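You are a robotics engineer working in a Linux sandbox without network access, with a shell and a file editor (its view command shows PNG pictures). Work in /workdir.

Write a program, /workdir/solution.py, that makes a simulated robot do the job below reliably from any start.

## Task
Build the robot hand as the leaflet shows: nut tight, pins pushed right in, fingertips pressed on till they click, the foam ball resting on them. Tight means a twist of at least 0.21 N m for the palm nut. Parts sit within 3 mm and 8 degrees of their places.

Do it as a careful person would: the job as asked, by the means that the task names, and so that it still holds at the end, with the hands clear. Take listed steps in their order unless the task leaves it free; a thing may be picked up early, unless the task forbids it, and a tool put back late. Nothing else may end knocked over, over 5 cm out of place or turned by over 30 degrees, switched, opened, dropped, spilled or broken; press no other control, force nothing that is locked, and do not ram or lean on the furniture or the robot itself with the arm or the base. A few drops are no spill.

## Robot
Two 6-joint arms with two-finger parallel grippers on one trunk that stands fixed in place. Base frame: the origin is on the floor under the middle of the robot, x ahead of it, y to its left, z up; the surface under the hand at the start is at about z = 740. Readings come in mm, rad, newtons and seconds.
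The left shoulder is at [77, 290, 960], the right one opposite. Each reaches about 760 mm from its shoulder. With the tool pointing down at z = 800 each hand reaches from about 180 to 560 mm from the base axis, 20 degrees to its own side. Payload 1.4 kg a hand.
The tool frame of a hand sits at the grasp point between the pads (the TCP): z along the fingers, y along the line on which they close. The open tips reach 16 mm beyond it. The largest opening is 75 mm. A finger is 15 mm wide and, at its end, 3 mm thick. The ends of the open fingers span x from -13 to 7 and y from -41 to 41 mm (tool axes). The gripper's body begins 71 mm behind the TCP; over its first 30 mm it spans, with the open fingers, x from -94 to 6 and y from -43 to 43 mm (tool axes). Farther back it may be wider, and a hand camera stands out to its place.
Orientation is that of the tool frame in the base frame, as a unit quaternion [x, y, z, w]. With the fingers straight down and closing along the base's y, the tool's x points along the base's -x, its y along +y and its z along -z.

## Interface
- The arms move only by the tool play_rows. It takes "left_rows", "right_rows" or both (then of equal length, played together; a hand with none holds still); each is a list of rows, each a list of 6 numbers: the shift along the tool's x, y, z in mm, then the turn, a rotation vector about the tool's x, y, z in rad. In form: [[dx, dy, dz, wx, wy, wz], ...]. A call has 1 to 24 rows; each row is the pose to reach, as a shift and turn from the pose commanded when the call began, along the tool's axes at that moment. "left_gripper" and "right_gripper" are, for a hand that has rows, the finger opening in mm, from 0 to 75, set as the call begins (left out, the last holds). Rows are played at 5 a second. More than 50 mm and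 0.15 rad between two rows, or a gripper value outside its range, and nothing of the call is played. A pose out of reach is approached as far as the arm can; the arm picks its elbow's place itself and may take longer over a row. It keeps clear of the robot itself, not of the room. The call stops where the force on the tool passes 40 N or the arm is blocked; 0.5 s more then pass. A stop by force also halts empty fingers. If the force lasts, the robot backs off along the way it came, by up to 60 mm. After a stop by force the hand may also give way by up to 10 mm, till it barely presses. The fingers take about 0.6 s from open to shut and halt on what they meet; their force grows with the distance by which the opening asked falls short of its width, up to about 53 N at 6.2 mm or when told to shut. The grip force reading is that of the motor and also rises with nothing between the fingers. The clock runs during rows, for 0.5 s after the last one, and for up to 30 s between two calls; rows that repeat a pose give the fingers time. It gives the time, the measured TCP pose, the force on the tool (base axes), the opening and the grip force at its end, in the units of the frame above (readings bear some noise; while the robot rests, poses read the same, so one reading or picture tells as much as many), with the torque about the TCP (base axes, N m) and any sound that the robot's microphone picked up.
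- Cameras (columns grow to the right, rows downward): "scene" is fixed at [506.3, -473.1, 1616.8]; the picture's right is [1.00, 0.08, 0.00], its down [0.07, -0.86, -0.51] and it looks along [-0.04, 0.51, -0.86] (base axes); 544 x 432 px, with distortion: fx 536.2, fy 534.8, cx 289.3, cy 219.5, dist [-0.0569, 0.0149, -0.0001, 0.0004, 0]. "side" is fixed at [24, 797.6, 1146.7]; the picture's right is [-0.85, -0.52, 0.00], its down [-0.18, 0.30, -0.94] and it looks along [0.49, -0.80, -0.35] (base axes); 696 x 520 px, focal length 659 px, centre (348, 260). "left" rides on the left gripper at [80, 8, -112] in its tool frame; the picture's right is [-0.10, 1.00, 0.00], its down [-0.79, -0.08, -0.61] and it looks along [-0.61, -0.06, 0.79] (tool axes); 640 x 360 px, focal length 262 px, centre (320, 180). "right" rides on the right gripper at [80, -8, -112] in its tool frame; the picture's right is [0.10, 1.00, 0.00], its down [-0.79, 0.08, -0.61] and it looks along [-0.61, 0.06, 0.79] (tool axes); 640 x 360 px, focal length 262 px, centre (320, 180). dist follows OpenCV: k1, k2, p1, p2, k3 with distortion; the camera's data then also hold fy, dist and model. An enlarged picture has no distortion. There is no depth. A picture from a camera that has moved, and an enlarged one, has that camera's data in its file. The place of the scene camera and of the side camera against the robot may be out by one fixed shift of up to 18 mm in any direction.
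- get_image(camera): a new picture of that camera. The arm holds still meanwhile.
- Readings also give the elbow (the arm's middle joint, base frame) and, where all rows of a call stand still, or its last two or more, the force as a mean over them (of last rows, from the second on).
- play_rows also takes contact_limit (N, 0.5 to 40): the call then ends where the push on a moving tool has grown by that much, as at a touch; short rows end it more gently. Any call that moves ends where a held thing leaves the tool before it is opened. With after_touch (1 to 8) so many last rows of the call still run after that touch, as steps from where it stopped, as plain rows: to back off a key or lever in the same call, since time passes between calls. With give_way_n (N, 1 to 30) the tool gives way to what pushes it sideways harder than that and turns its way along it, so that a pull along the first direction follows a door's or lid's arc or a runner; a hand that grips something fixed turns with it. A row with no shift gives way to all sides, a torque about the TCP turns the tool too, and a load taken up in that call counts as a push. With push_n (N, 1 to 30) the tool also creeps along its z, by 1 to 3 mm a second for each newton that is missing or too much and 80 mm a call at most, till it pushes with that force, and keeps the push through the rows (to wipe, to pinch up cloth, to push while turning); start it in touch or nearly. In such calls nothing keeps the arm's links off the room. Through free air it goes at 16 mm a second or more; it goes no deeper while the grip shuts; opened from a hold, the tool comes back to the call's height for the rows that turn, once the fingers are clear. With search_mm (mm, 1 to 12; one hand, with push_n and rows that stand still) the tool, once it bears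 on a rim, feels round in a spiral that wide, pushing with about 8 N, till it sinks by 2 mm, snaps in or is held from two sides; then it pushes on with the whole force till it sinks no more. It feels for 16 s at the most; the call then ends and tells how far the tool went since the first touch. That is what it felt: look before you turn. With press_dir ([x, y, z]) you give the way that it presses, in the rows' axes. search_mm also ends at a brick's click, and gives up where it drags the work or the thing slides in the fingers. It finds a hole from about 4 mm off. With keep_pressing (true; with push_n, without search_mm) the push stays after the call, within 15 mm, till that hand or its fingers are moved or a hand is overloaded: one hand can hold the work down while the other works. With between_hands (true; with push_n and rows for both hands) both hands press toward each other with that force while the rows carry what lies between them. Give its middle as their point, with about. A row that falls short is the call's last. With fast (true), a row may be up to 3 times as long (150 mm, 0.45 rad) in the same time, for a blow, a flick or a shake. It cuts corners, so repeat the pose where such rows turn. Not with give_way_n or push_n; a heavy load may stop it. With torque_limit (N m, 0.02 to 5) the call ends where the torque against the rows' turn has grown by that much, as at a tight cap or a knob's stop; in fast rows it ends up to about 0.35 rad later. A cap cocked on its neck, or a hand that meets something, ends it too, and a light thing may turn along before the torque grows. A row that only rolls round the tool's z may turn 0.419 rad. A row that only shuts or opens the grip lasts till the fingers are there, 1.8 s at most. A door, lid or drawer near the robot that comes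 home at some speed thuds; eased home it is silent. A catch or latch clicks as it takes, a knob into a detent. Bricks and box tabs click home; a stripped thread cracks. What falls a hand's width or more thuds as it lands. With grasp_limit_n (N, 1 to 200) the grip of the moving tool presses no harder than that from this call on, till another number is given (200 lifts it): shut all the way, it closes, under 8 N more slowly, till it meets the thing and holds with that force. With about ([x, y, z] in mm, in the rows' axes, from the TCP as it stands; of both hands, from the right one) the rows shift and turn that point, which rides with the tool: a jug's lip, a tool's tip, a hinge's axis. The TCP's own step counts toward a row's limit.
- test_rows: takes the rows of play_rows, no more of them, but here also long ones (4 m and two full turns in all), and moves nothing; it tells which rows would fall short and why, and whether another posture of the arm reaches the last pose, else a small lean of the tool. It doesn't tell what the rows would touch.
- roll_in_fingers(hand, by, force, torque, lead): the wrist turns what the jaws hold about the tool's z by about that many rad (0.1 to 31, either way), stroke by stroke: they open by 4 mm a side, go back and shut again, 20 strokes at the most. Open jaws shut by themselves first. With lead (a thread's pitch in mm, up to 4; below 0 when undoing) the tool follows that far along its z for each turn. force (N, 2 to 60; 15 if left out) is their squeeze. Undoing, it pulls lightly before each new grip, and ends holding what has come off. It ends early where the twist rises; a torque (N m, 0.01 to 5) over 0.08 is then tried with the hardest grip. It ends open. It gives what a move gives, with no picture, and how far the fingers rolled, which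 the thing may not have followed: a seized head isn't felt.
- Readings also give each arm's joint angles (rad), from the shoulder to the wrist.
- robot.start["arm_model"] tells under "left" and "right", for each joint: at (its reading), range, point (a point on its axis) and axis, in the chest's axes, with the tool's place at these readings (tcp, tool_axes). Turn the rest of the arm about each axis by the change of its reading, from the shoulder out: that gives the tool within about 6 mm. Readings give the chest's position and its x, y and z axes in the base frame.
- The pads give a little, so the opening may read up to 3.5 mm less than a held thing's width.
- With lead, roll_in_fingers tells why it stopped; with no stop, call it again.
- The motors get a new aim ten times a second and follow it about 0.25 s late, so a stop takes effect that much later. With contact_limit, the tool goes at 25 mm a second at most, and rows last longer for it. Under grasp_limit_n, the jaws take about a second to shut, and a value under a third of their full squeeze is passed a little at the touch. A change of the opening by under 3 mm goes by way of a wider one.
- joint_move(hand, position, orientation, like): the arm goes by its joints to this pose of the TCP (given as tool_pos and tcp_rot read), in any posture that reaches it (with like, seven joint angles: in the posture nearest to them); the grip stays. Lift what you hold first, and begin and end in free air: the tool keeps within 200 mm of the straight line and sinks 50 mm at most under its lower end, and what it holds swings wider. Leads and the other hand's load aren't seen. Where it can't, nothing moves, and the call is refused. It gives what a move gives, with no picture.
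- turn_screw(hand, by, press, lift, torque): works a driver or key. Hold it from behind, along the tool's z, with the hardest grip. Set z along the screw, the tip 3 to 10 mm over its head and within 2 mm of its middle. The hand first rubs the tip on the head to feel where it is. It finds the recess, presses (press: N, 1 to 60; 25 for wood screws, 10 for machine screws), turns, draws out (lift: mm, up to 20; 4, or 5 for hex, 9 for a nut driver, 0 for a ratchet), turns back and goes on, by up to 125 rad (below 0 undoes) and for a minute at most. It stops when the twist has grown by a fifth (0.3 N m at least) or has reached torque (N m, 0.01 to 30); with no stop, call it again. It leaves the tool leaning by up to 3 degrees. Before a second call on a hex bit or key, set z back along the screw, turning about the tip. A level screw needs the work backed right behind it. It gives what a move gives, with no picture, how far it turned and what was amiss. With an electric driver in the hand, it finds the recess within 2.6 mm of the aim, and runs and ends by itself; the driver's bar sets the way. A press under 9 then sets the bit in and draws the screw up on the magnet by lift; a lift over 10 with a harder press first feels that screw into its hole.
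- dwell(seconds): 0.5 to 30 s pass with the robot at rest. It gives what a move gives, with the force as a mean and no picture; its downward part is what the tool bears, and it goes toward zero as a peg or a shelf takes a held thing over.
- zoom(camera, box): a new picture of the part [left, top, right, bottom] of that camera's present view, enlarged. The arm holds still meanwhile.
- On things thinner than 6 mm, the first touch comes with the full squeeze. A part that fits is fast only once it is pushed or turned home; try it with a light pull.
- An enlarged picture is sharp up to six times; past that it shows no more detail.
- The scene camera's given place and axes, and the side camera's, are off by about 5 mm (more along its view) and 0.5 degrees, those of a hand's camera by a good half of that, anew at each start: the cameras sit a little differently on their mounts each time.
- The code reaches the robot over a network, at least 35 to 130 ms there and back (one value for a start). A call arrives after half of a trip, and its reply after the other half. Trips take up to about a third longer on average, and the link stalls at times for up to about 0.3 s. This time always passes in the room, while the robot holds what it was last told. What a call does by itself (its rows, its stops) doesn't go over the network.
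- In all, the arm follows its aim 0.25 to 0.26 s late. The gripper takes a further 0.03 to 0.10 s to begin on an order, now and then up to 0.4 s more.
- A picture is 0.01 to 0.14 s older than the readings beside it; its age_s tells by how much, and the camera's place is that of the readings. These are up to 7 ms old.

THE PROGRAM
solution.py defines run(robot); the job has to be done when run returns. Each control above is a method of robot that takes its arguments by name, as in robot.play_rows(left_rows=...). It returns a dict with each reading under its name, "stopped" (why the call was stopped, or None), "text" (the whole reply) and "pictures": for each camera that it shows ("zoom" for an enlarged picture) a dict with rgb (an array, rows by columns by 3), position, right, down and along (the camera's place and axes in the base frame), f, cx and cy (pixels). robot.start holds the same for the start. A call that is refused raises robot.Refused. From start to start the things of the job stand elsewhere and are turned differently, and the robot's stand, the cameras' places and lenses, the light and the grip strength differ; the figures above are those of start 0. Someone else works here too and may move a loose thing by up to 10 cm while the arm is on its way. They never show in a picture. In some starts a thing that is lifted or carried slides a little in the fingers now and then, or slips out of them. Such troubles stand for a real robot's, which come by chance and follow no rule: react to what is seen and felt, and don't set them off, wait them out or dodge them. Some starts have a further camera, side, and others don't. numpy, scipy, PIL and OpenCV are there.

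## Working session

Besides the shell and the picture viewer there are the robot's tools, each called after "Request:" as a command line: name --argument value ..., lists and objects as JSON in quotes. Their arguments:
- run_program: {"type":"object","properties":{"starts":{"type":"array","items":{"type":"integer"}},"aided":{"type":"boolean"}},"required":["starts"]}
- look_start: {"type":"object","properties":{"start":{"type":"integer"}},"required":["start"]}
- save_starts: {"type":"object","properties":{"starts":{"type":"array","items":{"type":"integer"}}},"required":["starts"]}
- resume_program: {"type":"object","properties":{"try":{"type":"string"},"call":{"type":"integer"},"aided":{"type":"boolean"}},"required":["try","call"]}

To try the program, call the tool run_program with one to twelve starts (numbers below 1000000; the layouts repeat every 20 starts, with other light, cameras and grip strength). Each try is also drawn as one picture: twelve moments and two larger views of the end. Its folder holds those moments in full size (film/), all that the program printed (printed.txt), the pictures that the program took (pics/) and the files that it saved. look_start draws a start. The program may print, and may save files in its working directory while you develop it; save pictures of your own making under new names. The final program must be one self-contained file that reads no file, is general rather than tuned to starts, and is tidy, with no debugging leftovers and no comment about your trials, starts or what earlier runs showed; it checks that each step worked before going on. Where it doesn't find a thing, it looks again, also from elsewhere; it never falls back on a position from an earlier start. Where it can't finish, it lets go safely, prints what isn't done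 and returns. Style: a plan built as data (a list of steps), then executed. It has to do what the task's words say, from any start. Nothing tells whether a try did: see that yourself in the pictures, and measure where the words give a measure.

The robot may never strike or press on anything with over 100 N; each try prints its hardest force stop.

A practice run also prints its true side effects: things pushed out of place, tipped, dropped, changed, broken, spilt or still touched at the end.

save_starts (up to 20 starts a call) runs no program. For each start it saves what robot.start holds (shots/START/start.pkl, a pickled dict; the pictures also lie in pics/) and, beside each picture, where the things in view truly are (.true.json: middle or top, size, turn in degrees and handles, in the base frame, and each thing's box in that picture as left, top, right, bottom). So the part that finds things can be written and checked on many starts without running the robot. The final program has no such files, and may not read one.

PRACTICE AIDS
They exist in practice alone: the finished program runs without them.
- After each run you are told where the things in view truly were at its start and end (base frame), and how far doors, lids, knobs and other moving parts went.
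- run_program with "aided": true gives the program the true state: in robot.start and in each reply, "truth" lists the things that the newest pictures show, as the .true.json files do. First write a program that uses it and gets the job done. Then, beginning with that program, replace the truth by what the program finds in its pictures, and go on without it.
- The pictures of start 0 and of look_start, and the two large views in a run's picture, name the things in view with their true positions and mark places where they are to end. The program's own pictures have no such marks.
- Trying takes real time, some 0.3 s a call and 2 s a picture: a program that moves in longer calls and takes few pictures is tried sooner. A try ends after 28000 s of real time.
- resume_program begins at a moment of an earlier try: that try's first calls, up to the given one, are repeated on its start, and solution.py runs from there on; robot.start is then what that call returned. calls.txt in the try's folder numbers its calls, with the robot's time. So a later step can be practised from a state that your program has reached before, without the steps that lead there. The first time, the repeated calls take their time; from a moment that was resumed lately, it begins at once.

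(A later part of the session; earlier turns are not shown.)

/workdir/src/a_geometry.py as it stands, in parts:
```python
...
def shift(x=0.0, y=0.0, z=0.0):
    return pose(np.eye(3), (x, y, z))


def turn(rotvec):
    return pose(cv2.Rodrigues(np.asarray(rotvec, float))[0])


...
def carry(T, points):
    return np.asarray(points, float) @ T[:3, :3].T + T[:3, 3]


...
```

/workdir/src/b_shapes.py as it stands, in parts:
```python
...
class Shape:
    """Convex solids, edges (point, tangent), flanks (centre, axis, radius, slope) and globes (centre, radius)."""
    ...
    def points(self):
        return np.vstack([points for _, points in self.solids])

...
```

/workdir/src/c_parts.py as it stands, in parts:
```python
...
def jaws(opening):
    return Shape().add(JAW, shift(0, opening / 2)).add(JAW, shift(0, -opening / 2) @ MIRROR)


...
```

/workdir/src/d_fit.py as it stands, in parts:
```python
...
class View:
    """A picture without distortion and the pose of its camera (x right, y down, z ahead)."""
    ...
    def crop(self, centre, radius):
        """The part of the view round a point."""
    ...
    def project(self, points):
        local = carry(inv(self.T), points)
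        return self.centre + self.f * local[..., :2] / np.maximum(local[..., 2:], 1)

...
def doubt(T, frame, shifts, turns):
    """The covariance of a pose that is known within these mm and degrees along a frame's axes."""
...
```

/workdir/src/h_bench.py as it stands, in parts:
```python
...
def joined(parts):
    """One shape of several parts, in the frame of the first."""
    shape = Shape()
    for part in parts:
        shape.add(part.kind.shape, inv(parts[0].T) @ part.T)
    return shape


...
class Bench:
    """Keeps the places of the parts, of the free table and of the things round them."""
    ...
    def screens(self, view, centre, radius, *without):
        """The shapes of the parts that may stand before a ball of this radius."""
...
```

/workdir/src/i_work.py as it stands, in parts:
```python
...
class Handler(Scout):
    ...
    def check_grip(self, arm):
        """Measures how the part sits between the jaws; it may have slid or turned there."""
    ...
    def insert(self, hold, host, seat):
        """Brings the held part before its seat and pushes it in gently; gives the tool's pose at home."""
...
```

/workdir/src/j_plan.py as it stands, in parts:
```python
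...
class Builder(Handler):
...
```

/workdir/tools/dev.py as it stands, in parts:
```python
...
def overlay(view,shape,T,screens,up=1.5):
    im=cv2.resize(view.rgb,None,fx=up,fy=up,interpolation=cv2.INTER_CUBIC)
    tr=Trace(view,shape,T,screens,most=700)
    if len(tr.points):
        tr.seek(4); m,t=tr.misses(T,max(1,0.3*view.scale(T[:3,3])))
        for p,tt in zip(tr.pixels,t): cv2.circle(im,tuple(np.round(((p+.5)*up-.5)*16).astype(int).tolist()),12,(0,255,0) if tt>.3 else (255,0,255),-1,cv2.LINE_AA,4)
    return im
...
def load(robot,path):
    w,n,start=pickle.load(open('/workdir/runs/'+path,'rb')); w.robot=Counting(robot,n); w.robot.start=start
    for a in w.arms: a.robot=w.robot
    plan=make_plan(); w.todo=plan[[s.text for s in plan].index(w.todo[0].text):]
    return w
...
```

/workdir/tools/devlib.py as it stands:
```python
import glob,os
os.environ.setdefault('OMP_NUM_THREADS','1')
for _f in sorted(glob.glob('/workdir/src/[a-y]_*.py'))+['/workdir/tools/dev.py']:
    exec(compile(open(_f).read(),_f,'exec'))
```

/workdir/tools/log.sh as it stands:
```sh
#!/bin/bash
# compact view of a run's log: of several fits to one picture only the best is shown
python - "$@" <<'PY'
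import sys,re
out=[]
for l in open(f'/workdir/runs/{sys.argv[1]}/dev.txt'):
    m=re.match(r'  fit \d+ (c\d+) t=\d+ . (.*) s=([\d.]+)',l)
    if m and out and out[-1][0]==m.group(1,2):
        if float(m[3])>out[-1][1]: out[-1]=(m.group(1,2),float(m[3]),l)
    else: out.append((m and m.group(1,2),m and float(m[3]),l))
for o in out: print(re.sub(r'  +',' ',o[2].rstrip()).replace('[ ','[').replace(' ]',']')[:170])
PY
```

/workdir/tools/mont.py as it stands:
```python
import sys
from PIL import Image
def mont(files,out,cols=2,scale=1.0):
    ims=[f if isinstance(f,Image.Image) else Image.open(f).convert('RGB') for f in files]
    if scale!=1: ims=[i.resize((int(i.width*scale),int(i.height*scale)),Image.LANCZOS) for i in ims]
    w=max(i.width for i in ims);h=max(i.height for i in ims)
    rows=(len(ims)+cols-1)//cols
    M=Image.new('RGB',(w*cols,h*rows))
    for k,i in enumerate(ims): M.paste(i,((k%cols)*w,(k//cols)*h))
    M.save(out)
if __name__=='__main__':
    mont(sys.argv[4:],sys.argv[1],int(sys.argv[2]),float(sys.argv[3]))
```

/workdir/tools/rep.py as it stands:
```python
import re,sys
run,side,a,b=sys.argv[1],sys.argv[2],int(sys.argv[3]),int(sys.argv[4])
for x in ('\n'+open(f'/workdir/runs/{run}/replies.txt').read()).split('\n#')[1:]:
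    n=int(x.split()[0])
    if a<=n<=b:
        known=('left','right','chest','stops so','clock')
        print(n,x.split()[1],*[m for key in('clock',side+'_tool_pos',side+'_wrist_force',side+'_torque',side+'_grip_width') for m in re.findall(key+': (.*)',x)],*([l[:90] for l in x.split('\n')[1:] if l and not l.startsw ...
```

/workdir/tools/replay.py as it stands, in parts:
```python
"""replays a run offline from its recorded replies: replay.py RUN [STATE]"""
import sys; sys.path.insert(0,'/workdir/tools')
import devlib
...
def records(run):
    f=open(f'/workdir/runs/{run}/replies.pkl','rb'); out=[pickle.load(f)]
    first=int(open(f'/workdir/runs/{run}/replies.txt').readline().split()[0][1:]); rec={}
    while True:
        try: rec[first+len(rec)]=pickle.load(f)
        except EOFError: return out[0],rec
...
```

```bash
cd /workdir && python tools/rep.py 019_start0 left 726 730 | cut -c1-120; echo;  python tools/rep.py 022_start33 left 222 226| cut -c1-120; echo; python tools/rep.py 022_start33 right 616 620| cut -c1-120; echo; python tools/rep.py 022_start34 left 137 141| cut -c1-120; echo; python tools/rep.py 022_start39 left 330 336| cut -c1-120; grep -A4 "left the tool" runs/022_start33/dev.txt | grep -v "setback" | cut -c1-140 | head -12
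```

```text
726 play_rows 1154.0 [310.9, -94.5, 852.4] [-2.4, -0.7, -0.1] [0.0, -0.01, 0.01] 17.0
727 zoom
728 play_rows 1155.8 [251.8, -113.2, 848.3] [0.5, -1.1, 1.0] [-0.01, 0.03, -0.03] 17.0
729 play_rows 1159.8 [331.9, 40.4, 981.6] [0.4, -1.3, 0.7] [0.0, 0.01, -0.03] 17.0
730 play_rows 1163.4 [342.2, 126.9, 829.0] [-0.1, 0.5, -0.6] [0.0, 0.02, 0.01] 0.0 heard: thud stopped in row 13 (left h

222 play_rows 324.3 [368.5, 525.8, 775.6] [-1.4, -0.2, 0.2] [0.01, 0.03, -0.01] 45.9
223 play_rows 325.3 [368.8, 525.7, 775.6] [-0.5, -0.5, -0.7] [-0.01, 0.01, -0.02] 25.1
224 play_rows 326.4 [366.9, 524.2, 785.8] [0.1, 0.7, -0.8] [-0.01, -0.01, 0.03] 25.1
225 play_rows 327.8 [369.1, 523.4, 831.0] [-0.3, 0.6, -0.4] [0.02, -0.04, -0.01] 26.2
226 play_rows 329.0 [369.4, 525.6, 850.8] [0.2, -0.3, 0.8] [-0.03, 0.02, 0.0] 0.0 stopped in row 3 (left hand): the held

616 play_rows 865.1 [338.5, -276.3, 755.9] [0.1, -1.5, 1.4] [0.02, 0.02, 0.01] 38.1
617 play_rows 866.1 [337.1, -276.3, 755.4] [-0.8, 0.3, 0.4] [-0.01, -0.02, 0.01] 17.0
618 play_rows 867.2 [335.6, -276.0, 767.8] [0.1, 0.0, -0.6] [0.0, -0.02, 0.02] 17.0
619 play_rows 868.2 [335.9, -275.4, 791.2] [-0.2, -0.7, -1.9] [0.03, -0.01, 0.04] 17.0
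620 play_rows 871.3 [352.0, -243.0, 979.6] [0.5, -0.5, -0.1] [0.0, 0.01, 0.03] 0.0 heard: thud stopped in row 10 (right 

137 play_rows 248.1 [404.2, 463.8, 775.9] [-0.4, -0.8, -0.5] [0.0, 0.01, 0.04] 45.5
138 play_rows 249.1 [403.9, 464.0, 775.4] [0.2, -1.0, 0.0] [0.02, 0.01, 0.02] 24.8
139 play_rows 250.3 [402.5, 463.0, 785.5] [-0.8, 0.6, -1.6] [-0.03, -0.01, 0.02] 24.8
140 play_rows 251.7 [403.1, 462.8, 829.9] [-0.2, -0.2, -2.1] [-0.02, -0.01, 0.0] 24.8
141 play_rows 254.0 [431.3, 280.3, 852.5] [0.8, 0.4, 0.4] [-0.04, 0.01, 0.03] 0.0 stopped in row 9 (left hand): the held

330 play_rows 452.8 [452.4, 550.5, 758.8] [-1.7, 1.1, -0.3] [-0.01, -0.01, -0.01] 48.0
331 play_rows 453.8 [452.4, 550.9, 757.8] [1.2, 1.5, 2.0] [-0.03, 0.01, 0.05] 26.1
332 play_rows 454.9 [448.4, 548.8, 764.7] [1.3, 0.8, -0.5] [-0.01, 0.0, 0.0] 26.1
333 play_rows 456.1 [449.2, 548.5, 794.0] [0.8, 0.7, -0.6] [0.01, 0.03, -0.03] 26.1
334 play_rows 459.4 [433.8, 252.6, 885.1] [-0.4, 0.5, 0.8] [-0.07, 0.01, 0.03] 0.0 heard: thud stopped in row 14 (left h
335 play_rows 462.1 [403.7, 255.9, 952.2] [-0.5, -0.3, -0.2] [-0.04, 0.0, 0.0] 74.9 heard: thud
336 zoom
   call 226 play_rows stopped in row 3 (left hand): the held thing left the tool; the commanded pose is now the measured one {}
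  fit 127 c234 t=340 l motor s=0.57 n=396 d=[ 0.9 -3.1  3.2] r=[1.4 0.7 0.2] z=12.5 tilt=[-26.2  50.9]
  fit 128 c238 t=343 l motor s=0.60 n=350 d=[0.6 0.1 0. ] r=[-0.2 -0.2 -0.1] z=12.6 tilt=[-26.2  51. ]
  pick motor l lean 54 open 46 cost 0.52 w=25.1 at [367.7 544.8]
  fit 129 c245 t=353 l motor* s=0.72 n=275 d=[-2.2  1.7  0.4] r=[-0.3  0.4  0.1] z=60.2 tilt=[ 0.5 -0.1]
--
   call 620 play_rows stopped in row 10 (right hand): the held thing left the tool; the commanded pose is now the measured one {'heard': 'th
  fit 274 c627 t=882 r pin s=0.58 n=231 d=[-1.1 -1.1 -0.7] r=[-0.3 -0.6  4. ] z=6.4 tilt=[  8.7 -56.6]
  fit 275 c629 t=883 r pin s=0.58 n=230 d=[-0.1  0.8 -0.1] r=[-0.   0.3 -0.2] z=6.2 tilt=[  8.5 -56.6]
  pick pin r lean 0 open 38 cost 0.05 w=17.0 at [ 374.6 -306.6]
  fit 276 c637 t=896 r pin* s=0.56 n=199 d=[1.1 0.4 0.4] r=[0.6 1.4 0.1] z=97.0 tilt=[17.8 54.4]
```

View /workdir/runs/022_start39/film.png

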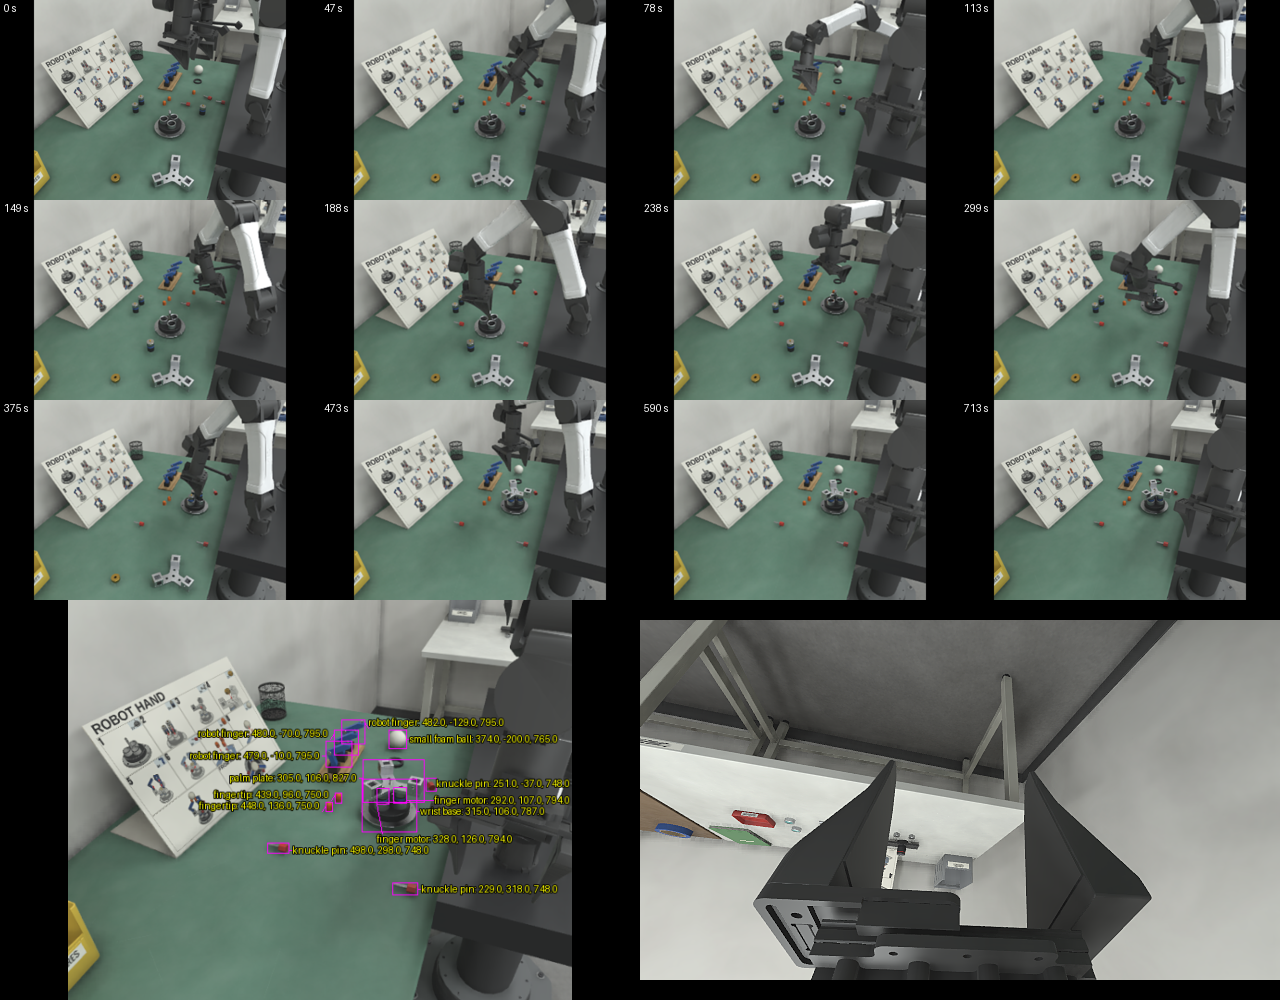

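```bash
cd /workdir && tools/log.sh 022_start35 | grep -B9 -m1 "fell short" | cut -c1-150; echo; tools/log.sh 022_start35 | grep -B10 -m1 "does not sit" | cut -c1-150; echo;  tools/log.sh 022_start36 | grep -B9 -m1 "being built" | cut -c1-150; echo; tools/log.sh 022_start33 | grep -B4 -m1 "fell short" | cut -c1-150; grep -h -i "out of reach" runs/022_start3[35]/replies.txt | cut -c1-300
```

```text
 fit 129 c243 t=362 l motor s=0.66 n=367 d=[0.9 -0.8 -1.5] r=[0. 0.2 -2.6] z=-0.6 tilt=[0.4 -0.]
 pick motor l lean 11 open 46 cost 0.02 w=25.0 at [408.6 227.6]
 fit 130 c252 t=375 l motor* s=0.72 n=286 d=[0.8 0.3 0.4] r=[-0.2 -0.2 0.] z=79.6 tilt=[-0.3 0.9]
 fit 131 c253 t=375 l wrist base+2 s=0.69 n=390 d=[0.2 -0.7 -0.3] r=[0.1 0.2 -0.6] z=-0.3 tilt=[0.2 -0.1]
 fit 132 c256 t=377 l motor* s=0.74 n=276 d=[0.6 0.4 0.2] r=[0. 0. 0.] z=60.3 tilt=[0.2 -0.1]
 fit 133 c257 t=377 l wrist base+2 s=0.67 n=358 d=[0.1 0.3 0.3] r=[-0.2 0.3 0.] z=-0.1 tilt=[0.5 0.1]
 press c263 aim 12 True at 9.6 side=[-0.8 0.5 0.] push 2.0 F=[0.8, 0.2, -1.0]
 press c265 aim 0 True at -1.6 side=[-1.4 0.3 0.] push 2.0 F=[-0.8, -0.2, -0.1]
 call 266 play_rows None {'left hand out of reach, approached as far as the arm can': "row 2 (row 2: the arm would meet the robot's body; short by 6.0
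!!! setback the left arm fell short play < follow < glide < push_home < insert < g < mount < work

 fit 206 c491 t=758 r finger* s=0.61 n=322 d=[0.3 0.7 2.5] r=[0.3 0.9 0.4] z=116.9 tilt=[1.2 0.2]
 fit 207 c492 t=758 r palm plate+5 s=0.81 n=189 d=[0. -0.2 -1.1] r=[0.1 0.1 -0.1] z=70.3 tilt=[-0. 0.2]
 press c501 aim 19 False at 28.5 side=[-0.7 0.5 -0.] push 4.0 F=[-1.5, 0.1, 9.3]
 fit 208 c503 t=777 r finger* s=0.52 n=326 d=[-0.5 0.1 1.6] r=[-0.3 2.2 -0.9] z=121.0 tilt=[1.7 1.6]
 fit 210 c504 t=777 r wrist base+5 s=0.81 n=168 d=[1.4 -1.2 -0.8] r=[-0.2 0. -0.2] z=-0.8 tilt=[0. 0.2]
 fit 212 c509 t=780 r finger* s=0.62 n=322 d=[-3.4 1.3 -0.2] r=[-0.3 -3.9 0.6] z=114.6 tilt=[-4.1 0.7]
 fit 213 c510 t=780 r palm plate+5 s=0.84 n=157 d=[0.4 0.2 -0.7] r=[0.1 0.1 -0.] z=70.4 tilt=[0. 0.3]
 press c517 aim 19 True at 19.9 side=[1.5 0.6 -0.] push 2.0 F=[0.4, -1.2, 0.4]
 press c522 aim 0 False at 14.9 side=[1.3 -0.1 0.] push 4.0 F=[-0.3, -1.2, 9.4]
 fit 214 c524 t=808 r finger* s=0.34 n=255 d=[0. 0.7 2.1] r=[-0.2 0.5 0.9] z=123.4 tilt=[1. 1.2]
!!! setback the finger does not sit right in the jaws check_grip < insert < g < mount < mount_finger < work

 fit 214 c424 t=662 r wrist base+5 s=0.66 n=267 d=[-1. -0.3 -0.2] r=[0.2 -0.1 -0.1] z=-0.2 tilt=[-0.1 -0.2]
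 fit 215 c424 t=662 r finger s=0.77 n=415 d=[-0.9 0.1 0.] r=[-0.1 -1.5 -0.3] z=79.4 tilt=[-1.6 0.1]
 inspect finger 0.30
=== saved after put the second finger on the palm plate t=662 cpu=53 424
 fit 229 c426 t=668 r finger s=0.74 n=295 d=[1.8 -1.6 -0.5] r=[-0.1 -0.8 0.2] z=7.3 tilt=[-2.7 0.6]
 fit 230 c429 t=670 r finger s=0.66 n=203 d=[0. 0.2 -1.2] r=[-0.1 0. 0.1] z=6.2 tilt=[-2.7 0.7]
 pick finger r lean 33 open 34 cost 0.20 w=13.1 at [589.3 -58.4]
 fit 231 c438 t=683 r finger* s=0.62 n=316 d=[0.8 0.3 0.6] r=[-0. 1. -0.1] z=134.4 tilt=[1.2 0.4]
 fit 232 c439 t=683 r wrist base+5 s=0.21 n=170 d=[-4.5 2.7 1.1] r=[-0.2 0.1 -1.4] z=1.1 tilt=[0.2 0.2]
!!! setback the hand that is being built is not where it was locate < insert < g < mount < mount_finger < work

 fit 331 c746 t=1062 l pin s=0.66 n=209 d=[2. -1.3 -2.2] r=[-0.2 -0.9 0.3] z=5.6 tilt=[-57.3 -0.3]
 fit 332 c749 t=1064 l pin s=0.62 n=207 d=[-0.1 0.1 0.2] r=[-0.1 0.1 -0.2] z=5.8 tilt=[-57.3 -0.1]
 pick pin l lean 0 open 38 cost 0.00 w=17.0 at [345.1 302.4]
 call 755 play_rows None {'left hand out of reach, approached as far as the arm can': "row 20 (row 20: the arm would meet the robot's body; short by 5
!!! setback the left arm fell short play < sweep < fly < travel < put_down < g < fetch < mount < work
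left hand out of reach, approached as far as the arm can: row 20 (row 20: the arm would meet the robot's body; short by 5.0 mm and 0.0 rad)
left hand out of reach, approached as far as the arm can: row 2 (row 2: the arm would meet the robot's body; short by 6.0 mm and 0.017 rad)Exception ignored on flushing sys.stdout:
BrokenPipeError: [Errno 32] Broken pipe
Exception ignored on flushing sys.stdout:
BrokenPipeError: [Errno 32] Broken pipe
```

```bash
cd /workdir && python tools/mont.py v/m.png 2 0.7 runs/022_start35/fit/206.jpg runs/022_start35/fit/207.jpg runs/022_start35/fit/212.jpg runs/022_start35/fit/214.jpg runs/022_start36/fit/231.jpg runs/022_start36/fit/232.jpg; grep -E "fit 23[1-4] " runs/022_start36/dev.txt; python tools/rep.py 022_start35 right 488 524 | cut -c1-110; grep -A12 "^#266" runs/022_start35/replies.txt | grep "left_\(tool\|tcp\|joint\|elbow\)"; grep -A12 "^#755" runs/022_start33/replies.txt | grep "left_\(tool\|tcp\|joint\|elbow\)"
```

```text
  fit 231 c438 t=683 r finger* s=0.62 n=316 d=[0.8 0.3 0.6] r=[-0.   1.  -0.1] z=134.4 tilt=[1.2 0.4]
  fit 232 c439 t=683 r wrist base+5 s=0.21 n=170 d=[-4.5  2.7  1.1] r=[-0.2  0.1 -1.4] z=1.1 tilt=[0.2 0.2]
  fit 233 c456 t=703 r finger* s=0.66 n=315 d=[ 0.6 -0.4 -0.1] r=[ 0.1 -0.4  0.1] z=75.5 tilt=[-1.4 -2.1]
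  fit 234 c467 t=728 l finger s=0.40 n=344 d=[ -0.2  -4.9 -21.7] r=[0.3 0.6 1.2] z=-13.7 tilt=[-0.4 -2. ]
488 zoom
489 zoom
490 play_rows 758.1 [237.5, 37.7, 919.6] [0.8, 0.0, 0.4] [-0.03, 0.03, 0.02] 13.3
491 zoom
492 zoom
493 play_rows 759.5 [235.9, 38.7, 910.9] [0.4, -0.1, -0.4] [0.0, 0.02, -0.01] 13.3
494 play_rows 760.3 [236.5, 38.4, 910.8] [0.7, 0.9, 0.9] [0.0, 0.03, -0.02] 13.3
495 play_rows 761.1 [236.5, 38.6, 910.8] [1.3, 1.4, 1.8] [-0.03, 0.06, 0.01] 13.3
496 play_rows 761.8 [236.3, 38.8, 910.4] [0.2, 0.5, 2.4] [0.0, 0.05, -0.01] 13.3
497 play_rows 763.4 [236.4, 38.5, 910.0] [-0.1, -0.5, 7.1] [0.0, 0.13, -0.04] 13.3
498 play_rows 764.4 [235.6, 38.5, 909.8] [-1.3, 0.1, 8.1] [-0.02, 0.1, 0.02] 13.3
499 play_rows 769.0 [236.1, 38.4, 909.7] [-1.0, -0.3, 7.9] [-0.03, 0.09, 0.0] 13.3
500 play_rows 770.0 [235.8, 38.6, 909.3] [-0.1, -0.2, 9.9] [0.0, 0.1, 0.03] 13.3
501 play_rows 774.6 [235.9, 38.5, 909.3] [-1.5, 0.1, 9.3] [-0.01, 0.08, -0.04] 13.3
502 play_rows 776.8 [236.6, 36.4, 922.4] [0.8, 2.7, -0.1] [0.01, -0.03, 0.0] 13.3
503 zoom
504 zoom
505 play_rows 778.2 [236.2, 36.0, 911.0] [0.2, 0.0, -0.8] [-0.03, 0.02, 0.02] 13.3
506 play_rows 778.9 [235.8, 36.8, 913.8] [-0.1, -0.1, -1.2] [-0.01, 0.02, -0.01] 13.3
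507 play_rows 779.7 [236.0, 36.6, 914.4] [-0.4, 0.0, -1.5] [0.02, 0.0, -0.04] 13.3
508 play_rows 780.5 [236.0, 37.5, 916.9] [0.7, 2.5, 0.0] [-0.02, 0.04, 0.02] 13.3
509 zoom
510 zoom
511 play_rows 782.0 [235.0, 38.2, 910.2] [-0.2, -2.7, -1.0] [0.01, 0.0, 0.04] 13.3
512 play_rows 782.7 [235.4, 37.4, 908.8] [-0.8, -3.4, 0.1] [0.0, -0.02, 0.04] 13.3
513 play_rows 783.5 [235.1, 38.1, 906.9] [0.3, -0.1, 0.8] [-0.05, -0.03, 0.02] 13.3
514 play_rows 784.3 [235.0, 38.2, 906.7] [0.6, -1.0, -0.6] [-0.04, -0.03, 0.02] 13.3
515 play_rows 785.9 [236.0, 38.7, 900.4] [0.5, -0.1, 0.8] [-0.01, -0.04, 0.04] 13.3
516 play_rows 786.8 [235.4, 38.5, 899.2] [0.7, 1.4, 1.8] [-0.05, -0.03, 0.06] 13.3
517 play_rows 791.4 [235.7, 38.6, 897.6] [0.4, -1.2, 0.4] [-0.04, -0.03, 0.09] 13.3
518 play_rows 794.0 [235.6, 38.3, 895.8] [-0.1, -0.2, 5.6] [-0.06, 0.11, 0.06] 13.3
519 play_rows 795.0 [236.1, 37.8, 895.0] [-1.5, -2.0, 9.5] [-0.07, 0.15, 0.06] 13.3
520 play_rows 799.6 [236.1, 38.0, 893.9] [-0.9, -1.4, 7.5] [-0.04, 0.2, 0.05] 13.3
521 play_rows 800.5 [235.2, 38.1, 893.5] [-1.4, -1.5, 9.9] [-0.05, 0.29, 0.1] 13.3
522 play_rows 805.1 [235.4, 38.1, 892.6] [-0.3, -1.2, 9.4] [-0.03, 0.3, 0.04] 13.3
523 play_rows 808.3 [233.2, 37.3, 921.7] [0.2, 0.4, -1.7] [0.0, 0.01, 0.02] 13.3
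524 zoom
left_tool_pos: [274.8, 25.9, 808.5]
left_tcp_rot: [0.994, 0.07, 0.088, -0.017]
left_joint angles: [1.11, 0.415, 0.0, 2.1, 0.59, 1.747, -1.894]
left_elbow: [115.9, 186.9, 1202.1]
left_tool_pos: [235.1, 94.1, 808.5]
left_tcp_rot: [0.859, 0.511, -0.005, 0.02]
left_joint angles: [1.002, 0.264, 0.0, 2.26, 0.578, 1.559, -1.066]
left_elbow: [108.1, 225.1, 1215.0]
```

View /workdir/v/m.png

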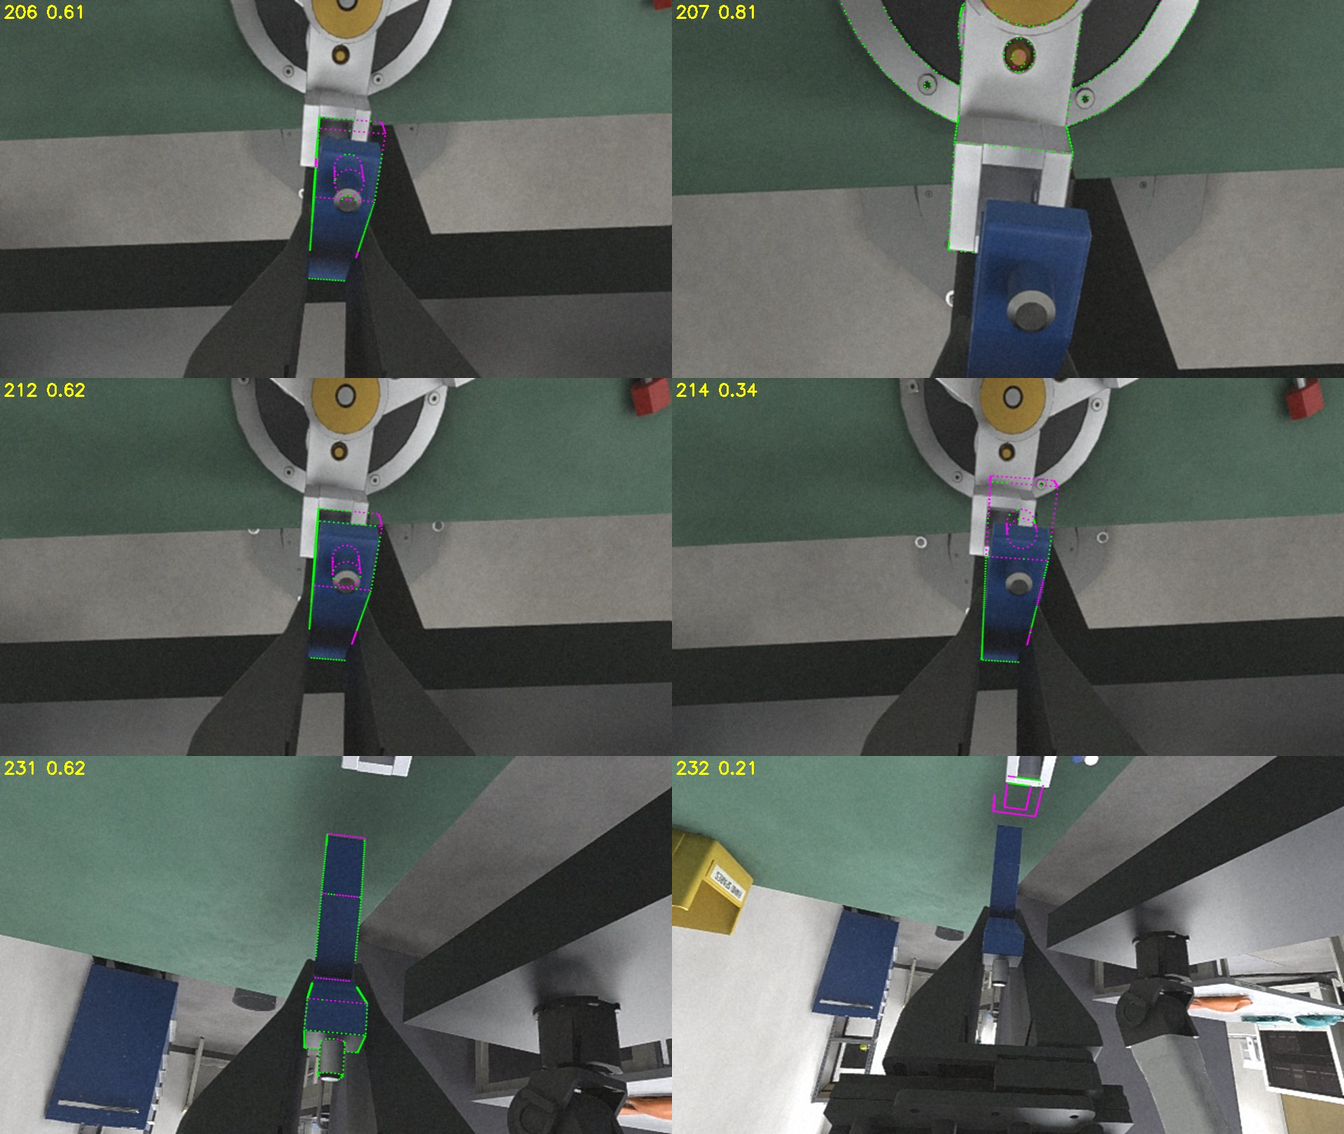

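```bash
cd /workdir && cat > tools/stats.py <<'E'
import sys,re,glob,numpy as np
def vec(s): return np.array([float(x) for x in re.findall(r'-?\d+\.?\d*(?:e[-+]\d+)?',s)])
def fits(run):
    out=[]
    for l in open(run+'/dev.txt'):
        m=re.match(r'  fit (\d+) c(\d+) t=(\d+) (.) (.*) s=([\d.]+) n=(\d+) d=(\[.*?\]) r=(\[.*?\]) z=(\S+) tilt=(\[.*?\])',l)
        if m:
            f=dict(i=int(m[1]),c=int(m[2]),t=int(m[3]),arm=m[4],name=m[5],s=float(m[6]),n=int(m[7]),d=vec(m[8]),r=vec(m[9]),z=float(m[10]),line=re.sub(' +',' ',l.strip()))
            if out and out[-1].get('c')==f['c'] and out[-1]['name']==f['name']:
                if f['s']>out[-1]['s']: out[-1]=f
            else: out.append(f)
        else: out.append(dict(line=l.strip(),name=''))
    return out
if __name__=='__main__':
    for run in sorted(glob.glob(f'/workdir/runs/{sys.argv[1]}_*')):
        F=fits(run)
        for a,f in zip(F,F[1:]):
            if f['name'].endswith('*') and (np.linalg.norm(f['d'])>2.8 or np.linalg.norm(f['r'][:2])>3): print(run[-2:],'HELD ',f['line'][:100],'|',a['line'][:22])
        for a,f in zip(F,F[1:]):
            if f['name'].startswith('wrist base') and a['name'].endswith('*') and (np.linalg.norm(f['d'])>4 or f['s']<.55): print(run[-2:],'ARRIVE',f['line'][:100],a['name'])
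E
python tools/stats.py 022
```

```text
24 HELD  fit 321 c642 t=964 l pin* s=0.60 n=205 d=[ 0.7 1.6 -0.3] r=[ 0.8 3. -1.2] z=89.6 tilt=[-10. -56.4] | pick pin l lean 0 open
29 HELD  fit 90 c230 t=377 l motor* s=0.78 n=277 d=[ 0.2 -0.7 1.6] r=[ 4.2 -1.2 0.1] z=81.9 tilt=[-2. -3.9] | pick motor l lean 22 o
29 HELD  fit 95 c242 t=387 l motor* s=0.65 n=216 d=[-0. -6. -3.7] r=[-14.6 1.2 0.3] z=26.9 tilt=[ 1.5 14.5] | press c240 aim 0 True 
29 HELD  fit 106 c279 t=448 l motor* s=0.65 n=208 d=[-2. 0.3 1.3] r=[4.4 5.6 0.3] z=66.0 tilt=[ 5.3 -4.8] | !!! setback the motor 
32 ARRIVE fit 195 c447 t=709 r wrist base+5 s=0.84 n=215 d=[-4.1 1.7 -0.3] r=[-0. 0.3 0.3] z=-0.3 tilt=[0.3 0. finger*
33 HELD  fit 129 c245 t=353 l motor* s=0.72 n=275 d=[-2.2 1.7 0.4] r=[-0.3 0.4 0.1] z=60.2 tilt=[ 0.5 -0.1] | pick motor l lean 54 o
33 HELD  fit 388 c946 t=1339 r foam ball* s=0.68 n=143 d=[-1.8 -2.5 -0.7] r=[ 0.5 -0.3 -0.1] z=218.4 tilt=[-0 | pick foam ball r lean 
34 HELD  fit 255 c576 t=885 l finger* s=0.79 n=383 d=[-1.8 -0.1 -3.2] r=[-0.9 -3.4 0. ] z=127.0 tilt=[-2.8 0. | pick finger l lean 62 
35 HELD  fit 203 c488 t=757 r finger* s=0.56 n=302 d=[-1.1 0.8 3.7] r=[-0.3 0.7 0.1] z=135.3 tilt=[0.5 0.9] | pick finger r lean 0 o
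35 HELD  fit 212 c509 t=780 r finger* s=0.62 n=322 d=[-3.4 1.3 -0.2] r=[-0.3 -3.9 0.6] z=114.6 tilt=[-4.1 0.7 | fit 210 c504 t=777 r w
35 HELD  fit 217 c527 t=812 r finger* s=0.54 n=300 d=[-8.2 0.6 -7.6] r=[-0. -6.7 -0.6] z=67.5 tilt=[-4.6 -0.1 | !!! setback the finger
35 HELD  fit 223 c782 t=1111 r finger* s=0.58 n=358 d=[-2.8 0.6 0.9] r=[-0.7 0.5 -1.5] z=132.3 tilt=[0.3 1.4] | pick finger r lean 11 
35 HELD  fit 229 c798 t=1133 r finger* s=0.56 n=359 d=[-7.5 1.6 -3.6] r=[-0.7 -1.8 -1.2] z=119.8 tilt=[-1.8 0 | press c796 aim 19 Fals
35 HELD  fit 232 c803 t=1136 r finger* s=0.56 n=384 d=[-1.6 0.8 -1.8] r=[-0.9 -8.4 0.2] z=110.8 tilt=[-8.5 1. | fit 230 c799 t=1133 r 
35 HELD  fit 235 c815 t=1154 r finger* s=0.57 n=350 d=[-6.8 1.8 -0.9] r=[-0.1 -0.3 0.2] z=123.0 tilt=[0. 1.1] | press c813 aim 19 Fals
35 HELD  fit 238 c821 t=1158 r finger* s=0.55 n=385 d=[-4.1 1.4 -3.5] r=[ -0.7 -12.1 1. ] z=109.2 tilt=[-11.8 | fit 236 c816 t=1154 r 
36 ARRIVE fit 232 c439 t=683 r wrist base+5 s=0.21 n=170 d=[-4.5 2.7 1.1] r=[-0.2 0.1 -1.4] z=1.1 tilt=[0.2 0. finger*
37 HELD  fit 144 c291 t=394 l motor* s=0.51 n=70 d=[-0.8 3.4 -0.3] r=[4.6 1.4 0. ] z=28.3 tilt=[ 1.1 -4.3] | press c289 aim 0 True 
38 HELD  fit 88 c136 t=243 l motor* s=0.68 n=303 d=[-2.3 -1. 3.1] r=[-2.7 5.1 -0. ] z=83.7 tilt=[4.8 2.7] | pick motor l lean 11 o
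38 HELD  fit 366 c717 t=1104 l fingertip* s=0.94 n=45 d=[-0.4 -0.3 0.5] r=[ 0.9 -3. 0.1] z=202.8 tilt=[-4. -1 | pick fingertip l lean 
39 ARRIVE fit 130 c256 t=367 l wrist base+2 s=0.64 n=245 d=[ 4.8 -5. 4.6] r=[-0.4 -1. -0.5] z=4.6 tilt=[-1. 0. motor*
39 ARRIVE fit 132 c260 t=369 l wrist base+2 s=0.14 n=260 d=[ 0.3 0.9 -1.2] r=[ 0.2 -0.2 0. ] z=3.4 tilt=[-1.2  motor*
39 ARRIVE fit 134 c272 t=388 l wrist base+2 s=0.68 n=280 d=[-4.5 4.9 1.6] r=[-0.1 -0.5 0.2] z=1.6 tilt=[-0.5 0 motor*
```

```bash
cd /workdir && tools/log.sh 022_start35 | grep -E "fit (19[89]|20[0-6]|22[1-9]|23[0-9]) |pick finger" | cut -c1-130; python - <<'E'
from PIL import Image
ims=[Image.open(f'runs/022_start35/fit/{i}.jpg').crop((300,0,660,540)) for i in (201,202,203,222,223,229,232,238)]
import sys; sys.path.insert(0,'tools'); from mont import mont
mont(ims,'v/m.png',4,1)
E
```

```text
 fit 200 c478 t=742 r finger s=0.67 n=403 d=[2.3 5.4 0.6] r=[-1.4 -0. 1.] z=7.9 tilt=[-2.1 1.5]
 fit 201 c481 t=745 r finger s=0.64 n=401 d=[-0.2 -0.1 0.4] r=[-0.1 0.1 0.3] z=8.3 tilt=[-2.1 1.6]
 pick finger r lean 0 open 34 cost 0.02 w=13.3 at [517. -200.5]
 fit 203 c488 t=757 r finger* s=0.56 n=302 d=[-1.1 0.8 3.7] r=[-0.3 0.7 0.1] z=135.3 tilt=[0.5 0.9]
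 fit 204 c489 t=757 r wrist base+5 s=0.78 n=186 d=[-2.8 0.3 -0.6] r=[-0.1 -0. 0.4] z=-0.6 tilt=[-0. 0.1]
 fit 206 c491 t=758 r finger* s=0.61 n=322 d=[0.3 0.7 2.5] r=[0.3 0.9 0.4] z=116.9 tilt=[1.2 0.2]
 fit 221 c774 t=1098 r finger s=0.52 n=394 d=[0.5 0.3 -0.1] r=[0.2 -0.1 -0.1] z=8.2 tilt=[-2.1 1.4]
 pick finger r lean 11 open 34 cost 0.03 w=13.3 at [540.4 -145.3]
 fit 223 c782 t=1111 r finger* s=0.58 n=358 d=[-2.8 0.6 0.9] r=[-0.7 0.5 -1.5] z=132.3 tilt=[0.3 1.4]
 fit 224 c783 t=1111 r wrist base+5 s=0.84 n=213 d=[-3.3 1.8 -1.] r=[-0.1 0.2 0.] z=-1.0 tilt=[0.2 0.1]
 fit 225 c786 t=1114 r finger* s=0.56 n=354 d=[-0.3 0.9 1.8] r=[0.4 1.2 0.1] z=116.0 tilt=[1.6 0.2]
 fit 227 c787 t=1114 r palm plate+5 s=0.80 n=219 d=[1.5 -1.1 -0.5] r=[0.1 -0. -0.4] z=70.4 tilt=[0.1 0.2]
 fit 229 c798 t=1133 r finger* s=0.56 n=359 d=[-7.5 1.6 -3.6] r=[-0.7 -1.8 -1.2] z=119.8 tilt=[-1.8 0.8]
 fit 230 c799 t=1133 r wrist base+5 s=0.85 n=207 d=[1.8 -0.9 -1.5] r=[-0.1 0.2 -0.2] z=-1.5 tilt=[0.2 0.1]
 fit 232 c803 t=1136 r finger* s=0.56 n=384 d=[-1.6 0.8 -1.8] r=[-0.9 -8.4 0.2] z=110.8 tilt=[-8.5 1.2]
 fit 233 c804 t=1136 r palm plate+5 s=0.80 n=201 d=[-0.6 0.4 0.1] r=[0.1 -0.1 0.] z=70.5 tilt=[-0. 0.3]
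 fit 235 c815 t=1154 r finger* s=0.57 n=350 d=[-6.8 1.8 -0.9] r=[-0.1 -0.3 0.2] z=123.0 tilt=[0. 1.1]
 fit 236 c816 t=1154 r wrist base+5 s=0.85 n=218 d=[-0.2 -0.5 -1.7] r=[-0.1 0.2 -0.3] z=-1.7 tilt=[0.2 0.1]
 fit 238 c821 t=1158 r finger* s=0.55 n=385 d=[-4.1 1.4 -3.5] r=[-0.7 -12.1 1.] z=109.2 tilt=[-11.8 1.3]
 fit 239 c822 t=1158 r palm plate+5 s=0.81 n=197 d=[-0.1 0.6 0.1] r=[-0. -0.1 0.2] z=70.3 tilt=[-0. 0.3]
```

View /workdir/v/m.png

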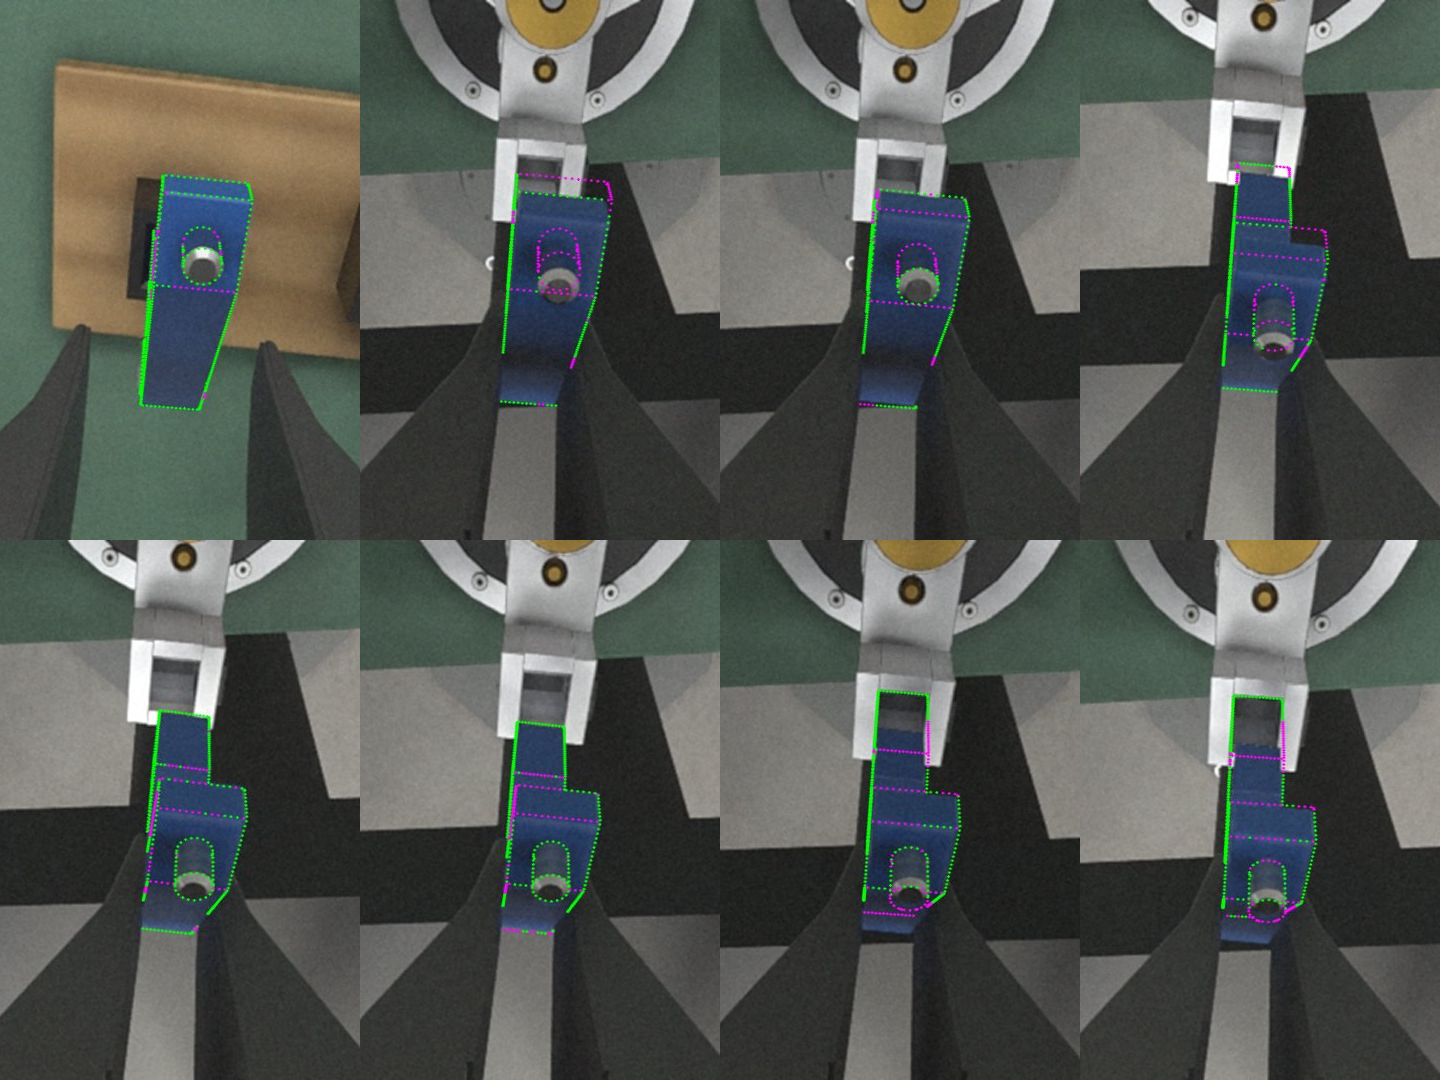

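```bash
cd /workdir && cp -r src v/src_022 && cat > tools/harvest.py <<'E'
"""harvest.py BATCH: keeps the first fit record of each picture with its image, in v/cases_BATCH.pkl"""
import sys; sys.path.insert(0,'/workdir/tools')
from replay import *
cases=[]
for run in sorted(glob.glob(f'/workdir/runs/{sys.argv[1]}_*')):
    name=run.split('/')[-1]; rec=records(name)[1]; seen={}
    for f in sorted(glob.glob(run+'/fit/*.pkl')):
        d=pickle.load(open(f,'rb')); key=(d['call'],d['parts'][0].kind.name)
        if key in seen:
            if d['fit'].score>seen[key]['fit'].score: seen[key]['fit']=d['fit']
            continue
        if not rec[d['call']][2]['pictures']: continue
        d['picture']=next(iter(rec[d['call']][2]['pictures'].values())); d['tag']=name[-2:]+':'+f[-7:-4]
        d['picture']={**d['picture'],'rgb':cv2.imencode('.jpg',cv2.imdecode(d['picture']['rgb'],1),[cv2.IMWRITE_JPEG_QUALITY,98,cv2.IMWRITE_JPEG_SAMPLING_FACTOR,cv2.IMWRITE_JPEG_SAMPLING_FACTOR_444])[1]}
        seen[key]=d; cases.append(d)
pickle.dump(cases,open(f'/workdir/v/cases_{sys.argv[1]}.pkl','wb')); print(len(cases))
E
python tools/harvest.py 022; ls -la v/cases_022.pkl; df -h /workdir | tail -1
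cat > tools/cases.py <<'E'
import sys; sys.path.insert(0,'/workdir/tools')
from devlib import *
import devlib,types
from mont import mont
Bench.measure=devlib._measure
def cases(batch='022'): return pickle.load(open(f'/workdir/v/cases_{batch}.pkl','rb'))
def stage(d):
    view=View({**d['picture'],'rgb':cv2.imdecode(d['picture']['rgb'],1)},d['C'])
    arm=types.SimpleNamespace(T=d['tool'],width=d['width'],held=d['held'],look=lambda *a:view,side='x',camera=inv(d['tool'])@d['C'])
    w=Builder.__new__(Builder); w.bench=Bench.__new__(Bench); w.bench.parts=d['all']
    return w,arm,view
def shot(w,arm,view,parts,T,text,size=(360,400)):
    shape=joined(parts); pts=carry(T,shape.points()); c=pts.mean(0)
    im=overlay(view,shape,T,w.bench.screens(view,c,np.linalg.norm(pts-c,axis=1).max(),*parts)+[Shape().add(jaws(arm.width),arm.T)],1.2)
    p=np.clip(view.project(pts),0,view.size); m=(p.min(0)+p.max(0))*.6; x,y=np.int32(np.clip(m-np.array(size)/2,0,np.array(im.shape[1::-1])-size))
    im=np.ascontiguousarray(im[y:y+size[1],x:x+size[0]]); cv2.putText(im,text,(3,16),0,.5,(255,255,0),1); return Image.fromarray(im)
E
cat > tools/tgrip.py <<'E'
"""how well check_grip comes back from made-up slides"""
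from cases import *
rng=np.random.default_rng(0); res={}; bad=[]
names=sys.argv[2:]
for d in cases(sys.argv[1]):
    part=d['parts'][0]
    if part is not d['held'] or names and part.kind.name not in names or part.kind is BASE: continue
    if len(res.get(part.kind.name,[]))>=(200 if names else 40): continue
    w,arm,view=stage(d); g0=inv(arm.T)@d['prior'].T; out=[]; t0=time.time()
    for k in range(4):
        s=np.zeros(3) if k==0 else rng.uniform(-1,1,3)*(4,4,7*DEG)
        g=shift(s[0],0,9+s[1])@turn(EY*s[2])@shift(z=-9)@g0; arm.grip=Fit(g,doubt(g,shift(z=9),(.7,.4,.7),1))
        try: w.check_grip(arm); out.append(part.T)
        except Setback: out.append(None)
    foot=EZ*part.kind.shape.points()[:,2].min()
    e=[np.inf if T is None or out[0] is None else np.linalg.norm((carry(inv(out[0])@T,foot)-foot)[:2]) for T in out[1:]]
    e0=np.inf if out[0] is None else np.linalg.norm((carry(inv(d['prior'].T)@out[0],foot)-foot)[:2])
    res.setdefault(part.kind.name,[]).append([e0,*e,(time.time()-t0)/4])
    if max(e)>2 and len(bad)<20 and out[0] is not None and out[1+np.argmax(e)] is not None:
        bad+=[shot(w,arm,view,[part],out[0],d['tag']),shot(w,arm,view,[part],out[1+np.argmax(e)],f'{max(e):.1f}')]
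for n,r in res.items():
    r=np.array(r); e=r[:,1:4]; print(f'{n:11s} n={len(r)} still: med {np.median(r[:,0]):.2f} >2: {np.mean(r[:,0]>2):.2f} | slid: med {np.median(e):.2f} >1: {np.mean(e>1):.2f} >2: {np.mean(e>2):.2f} lost {np.mean(np.isinf(e)):.2f} t={r[:,4].mean():.2f}')
if bad: mont(bad,'/workdir/v/m.png',4,0.9)
E
cd tools && time python tgrip.py 022
```

```text
1361
-rw-r--r-- 1 agent agent 131494649 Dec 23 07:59 v/cases_022.pkl
/dev/vda        252G  5.2G   76G   7% /
pin         n=40 still: med 0.48 >2: 0.00 | slid: med 0.45 >1: 0.24 >2: 0.15 lost 0.01 t=0.04
motor       n=40 still: med 0.55 >2: 0.03 | slid: med 0.20 >1: 0.25 >2: 0.20 lost 0.00 t=0.03
palm plate  n=27 still: med 0.49 >2: 0.00 | slid: med 0.01 >1: 0.00 >2: 0.00 lost 0.00 t=0.04
palm nut    n=22 still: med 0.38 >2: 0.00 | slid: med 0.54 >1: 0.24 >2: 0.02 lost 0.00 t=0.02
finger      n=40 still: med 1.44 >2: 0.30 | slid: med 1.12 >1: 0.51 >2: 0.38 lost 0.00 t=0.06
fingertip   n=40 still: med 0.42 >2: 0.00 | slid: med 0.55 >1: 0.24 >2: 0.03 lost 0.00 t=0.01
foam ball   n=12 still: med 0.80 >2: 0.08 | slid: med 1.73 >1: 0.61 >2: 0.36 lost 0.00 t=0.01
real	0m32.007s
user	0m31.388s
sys	0m0.139s
```

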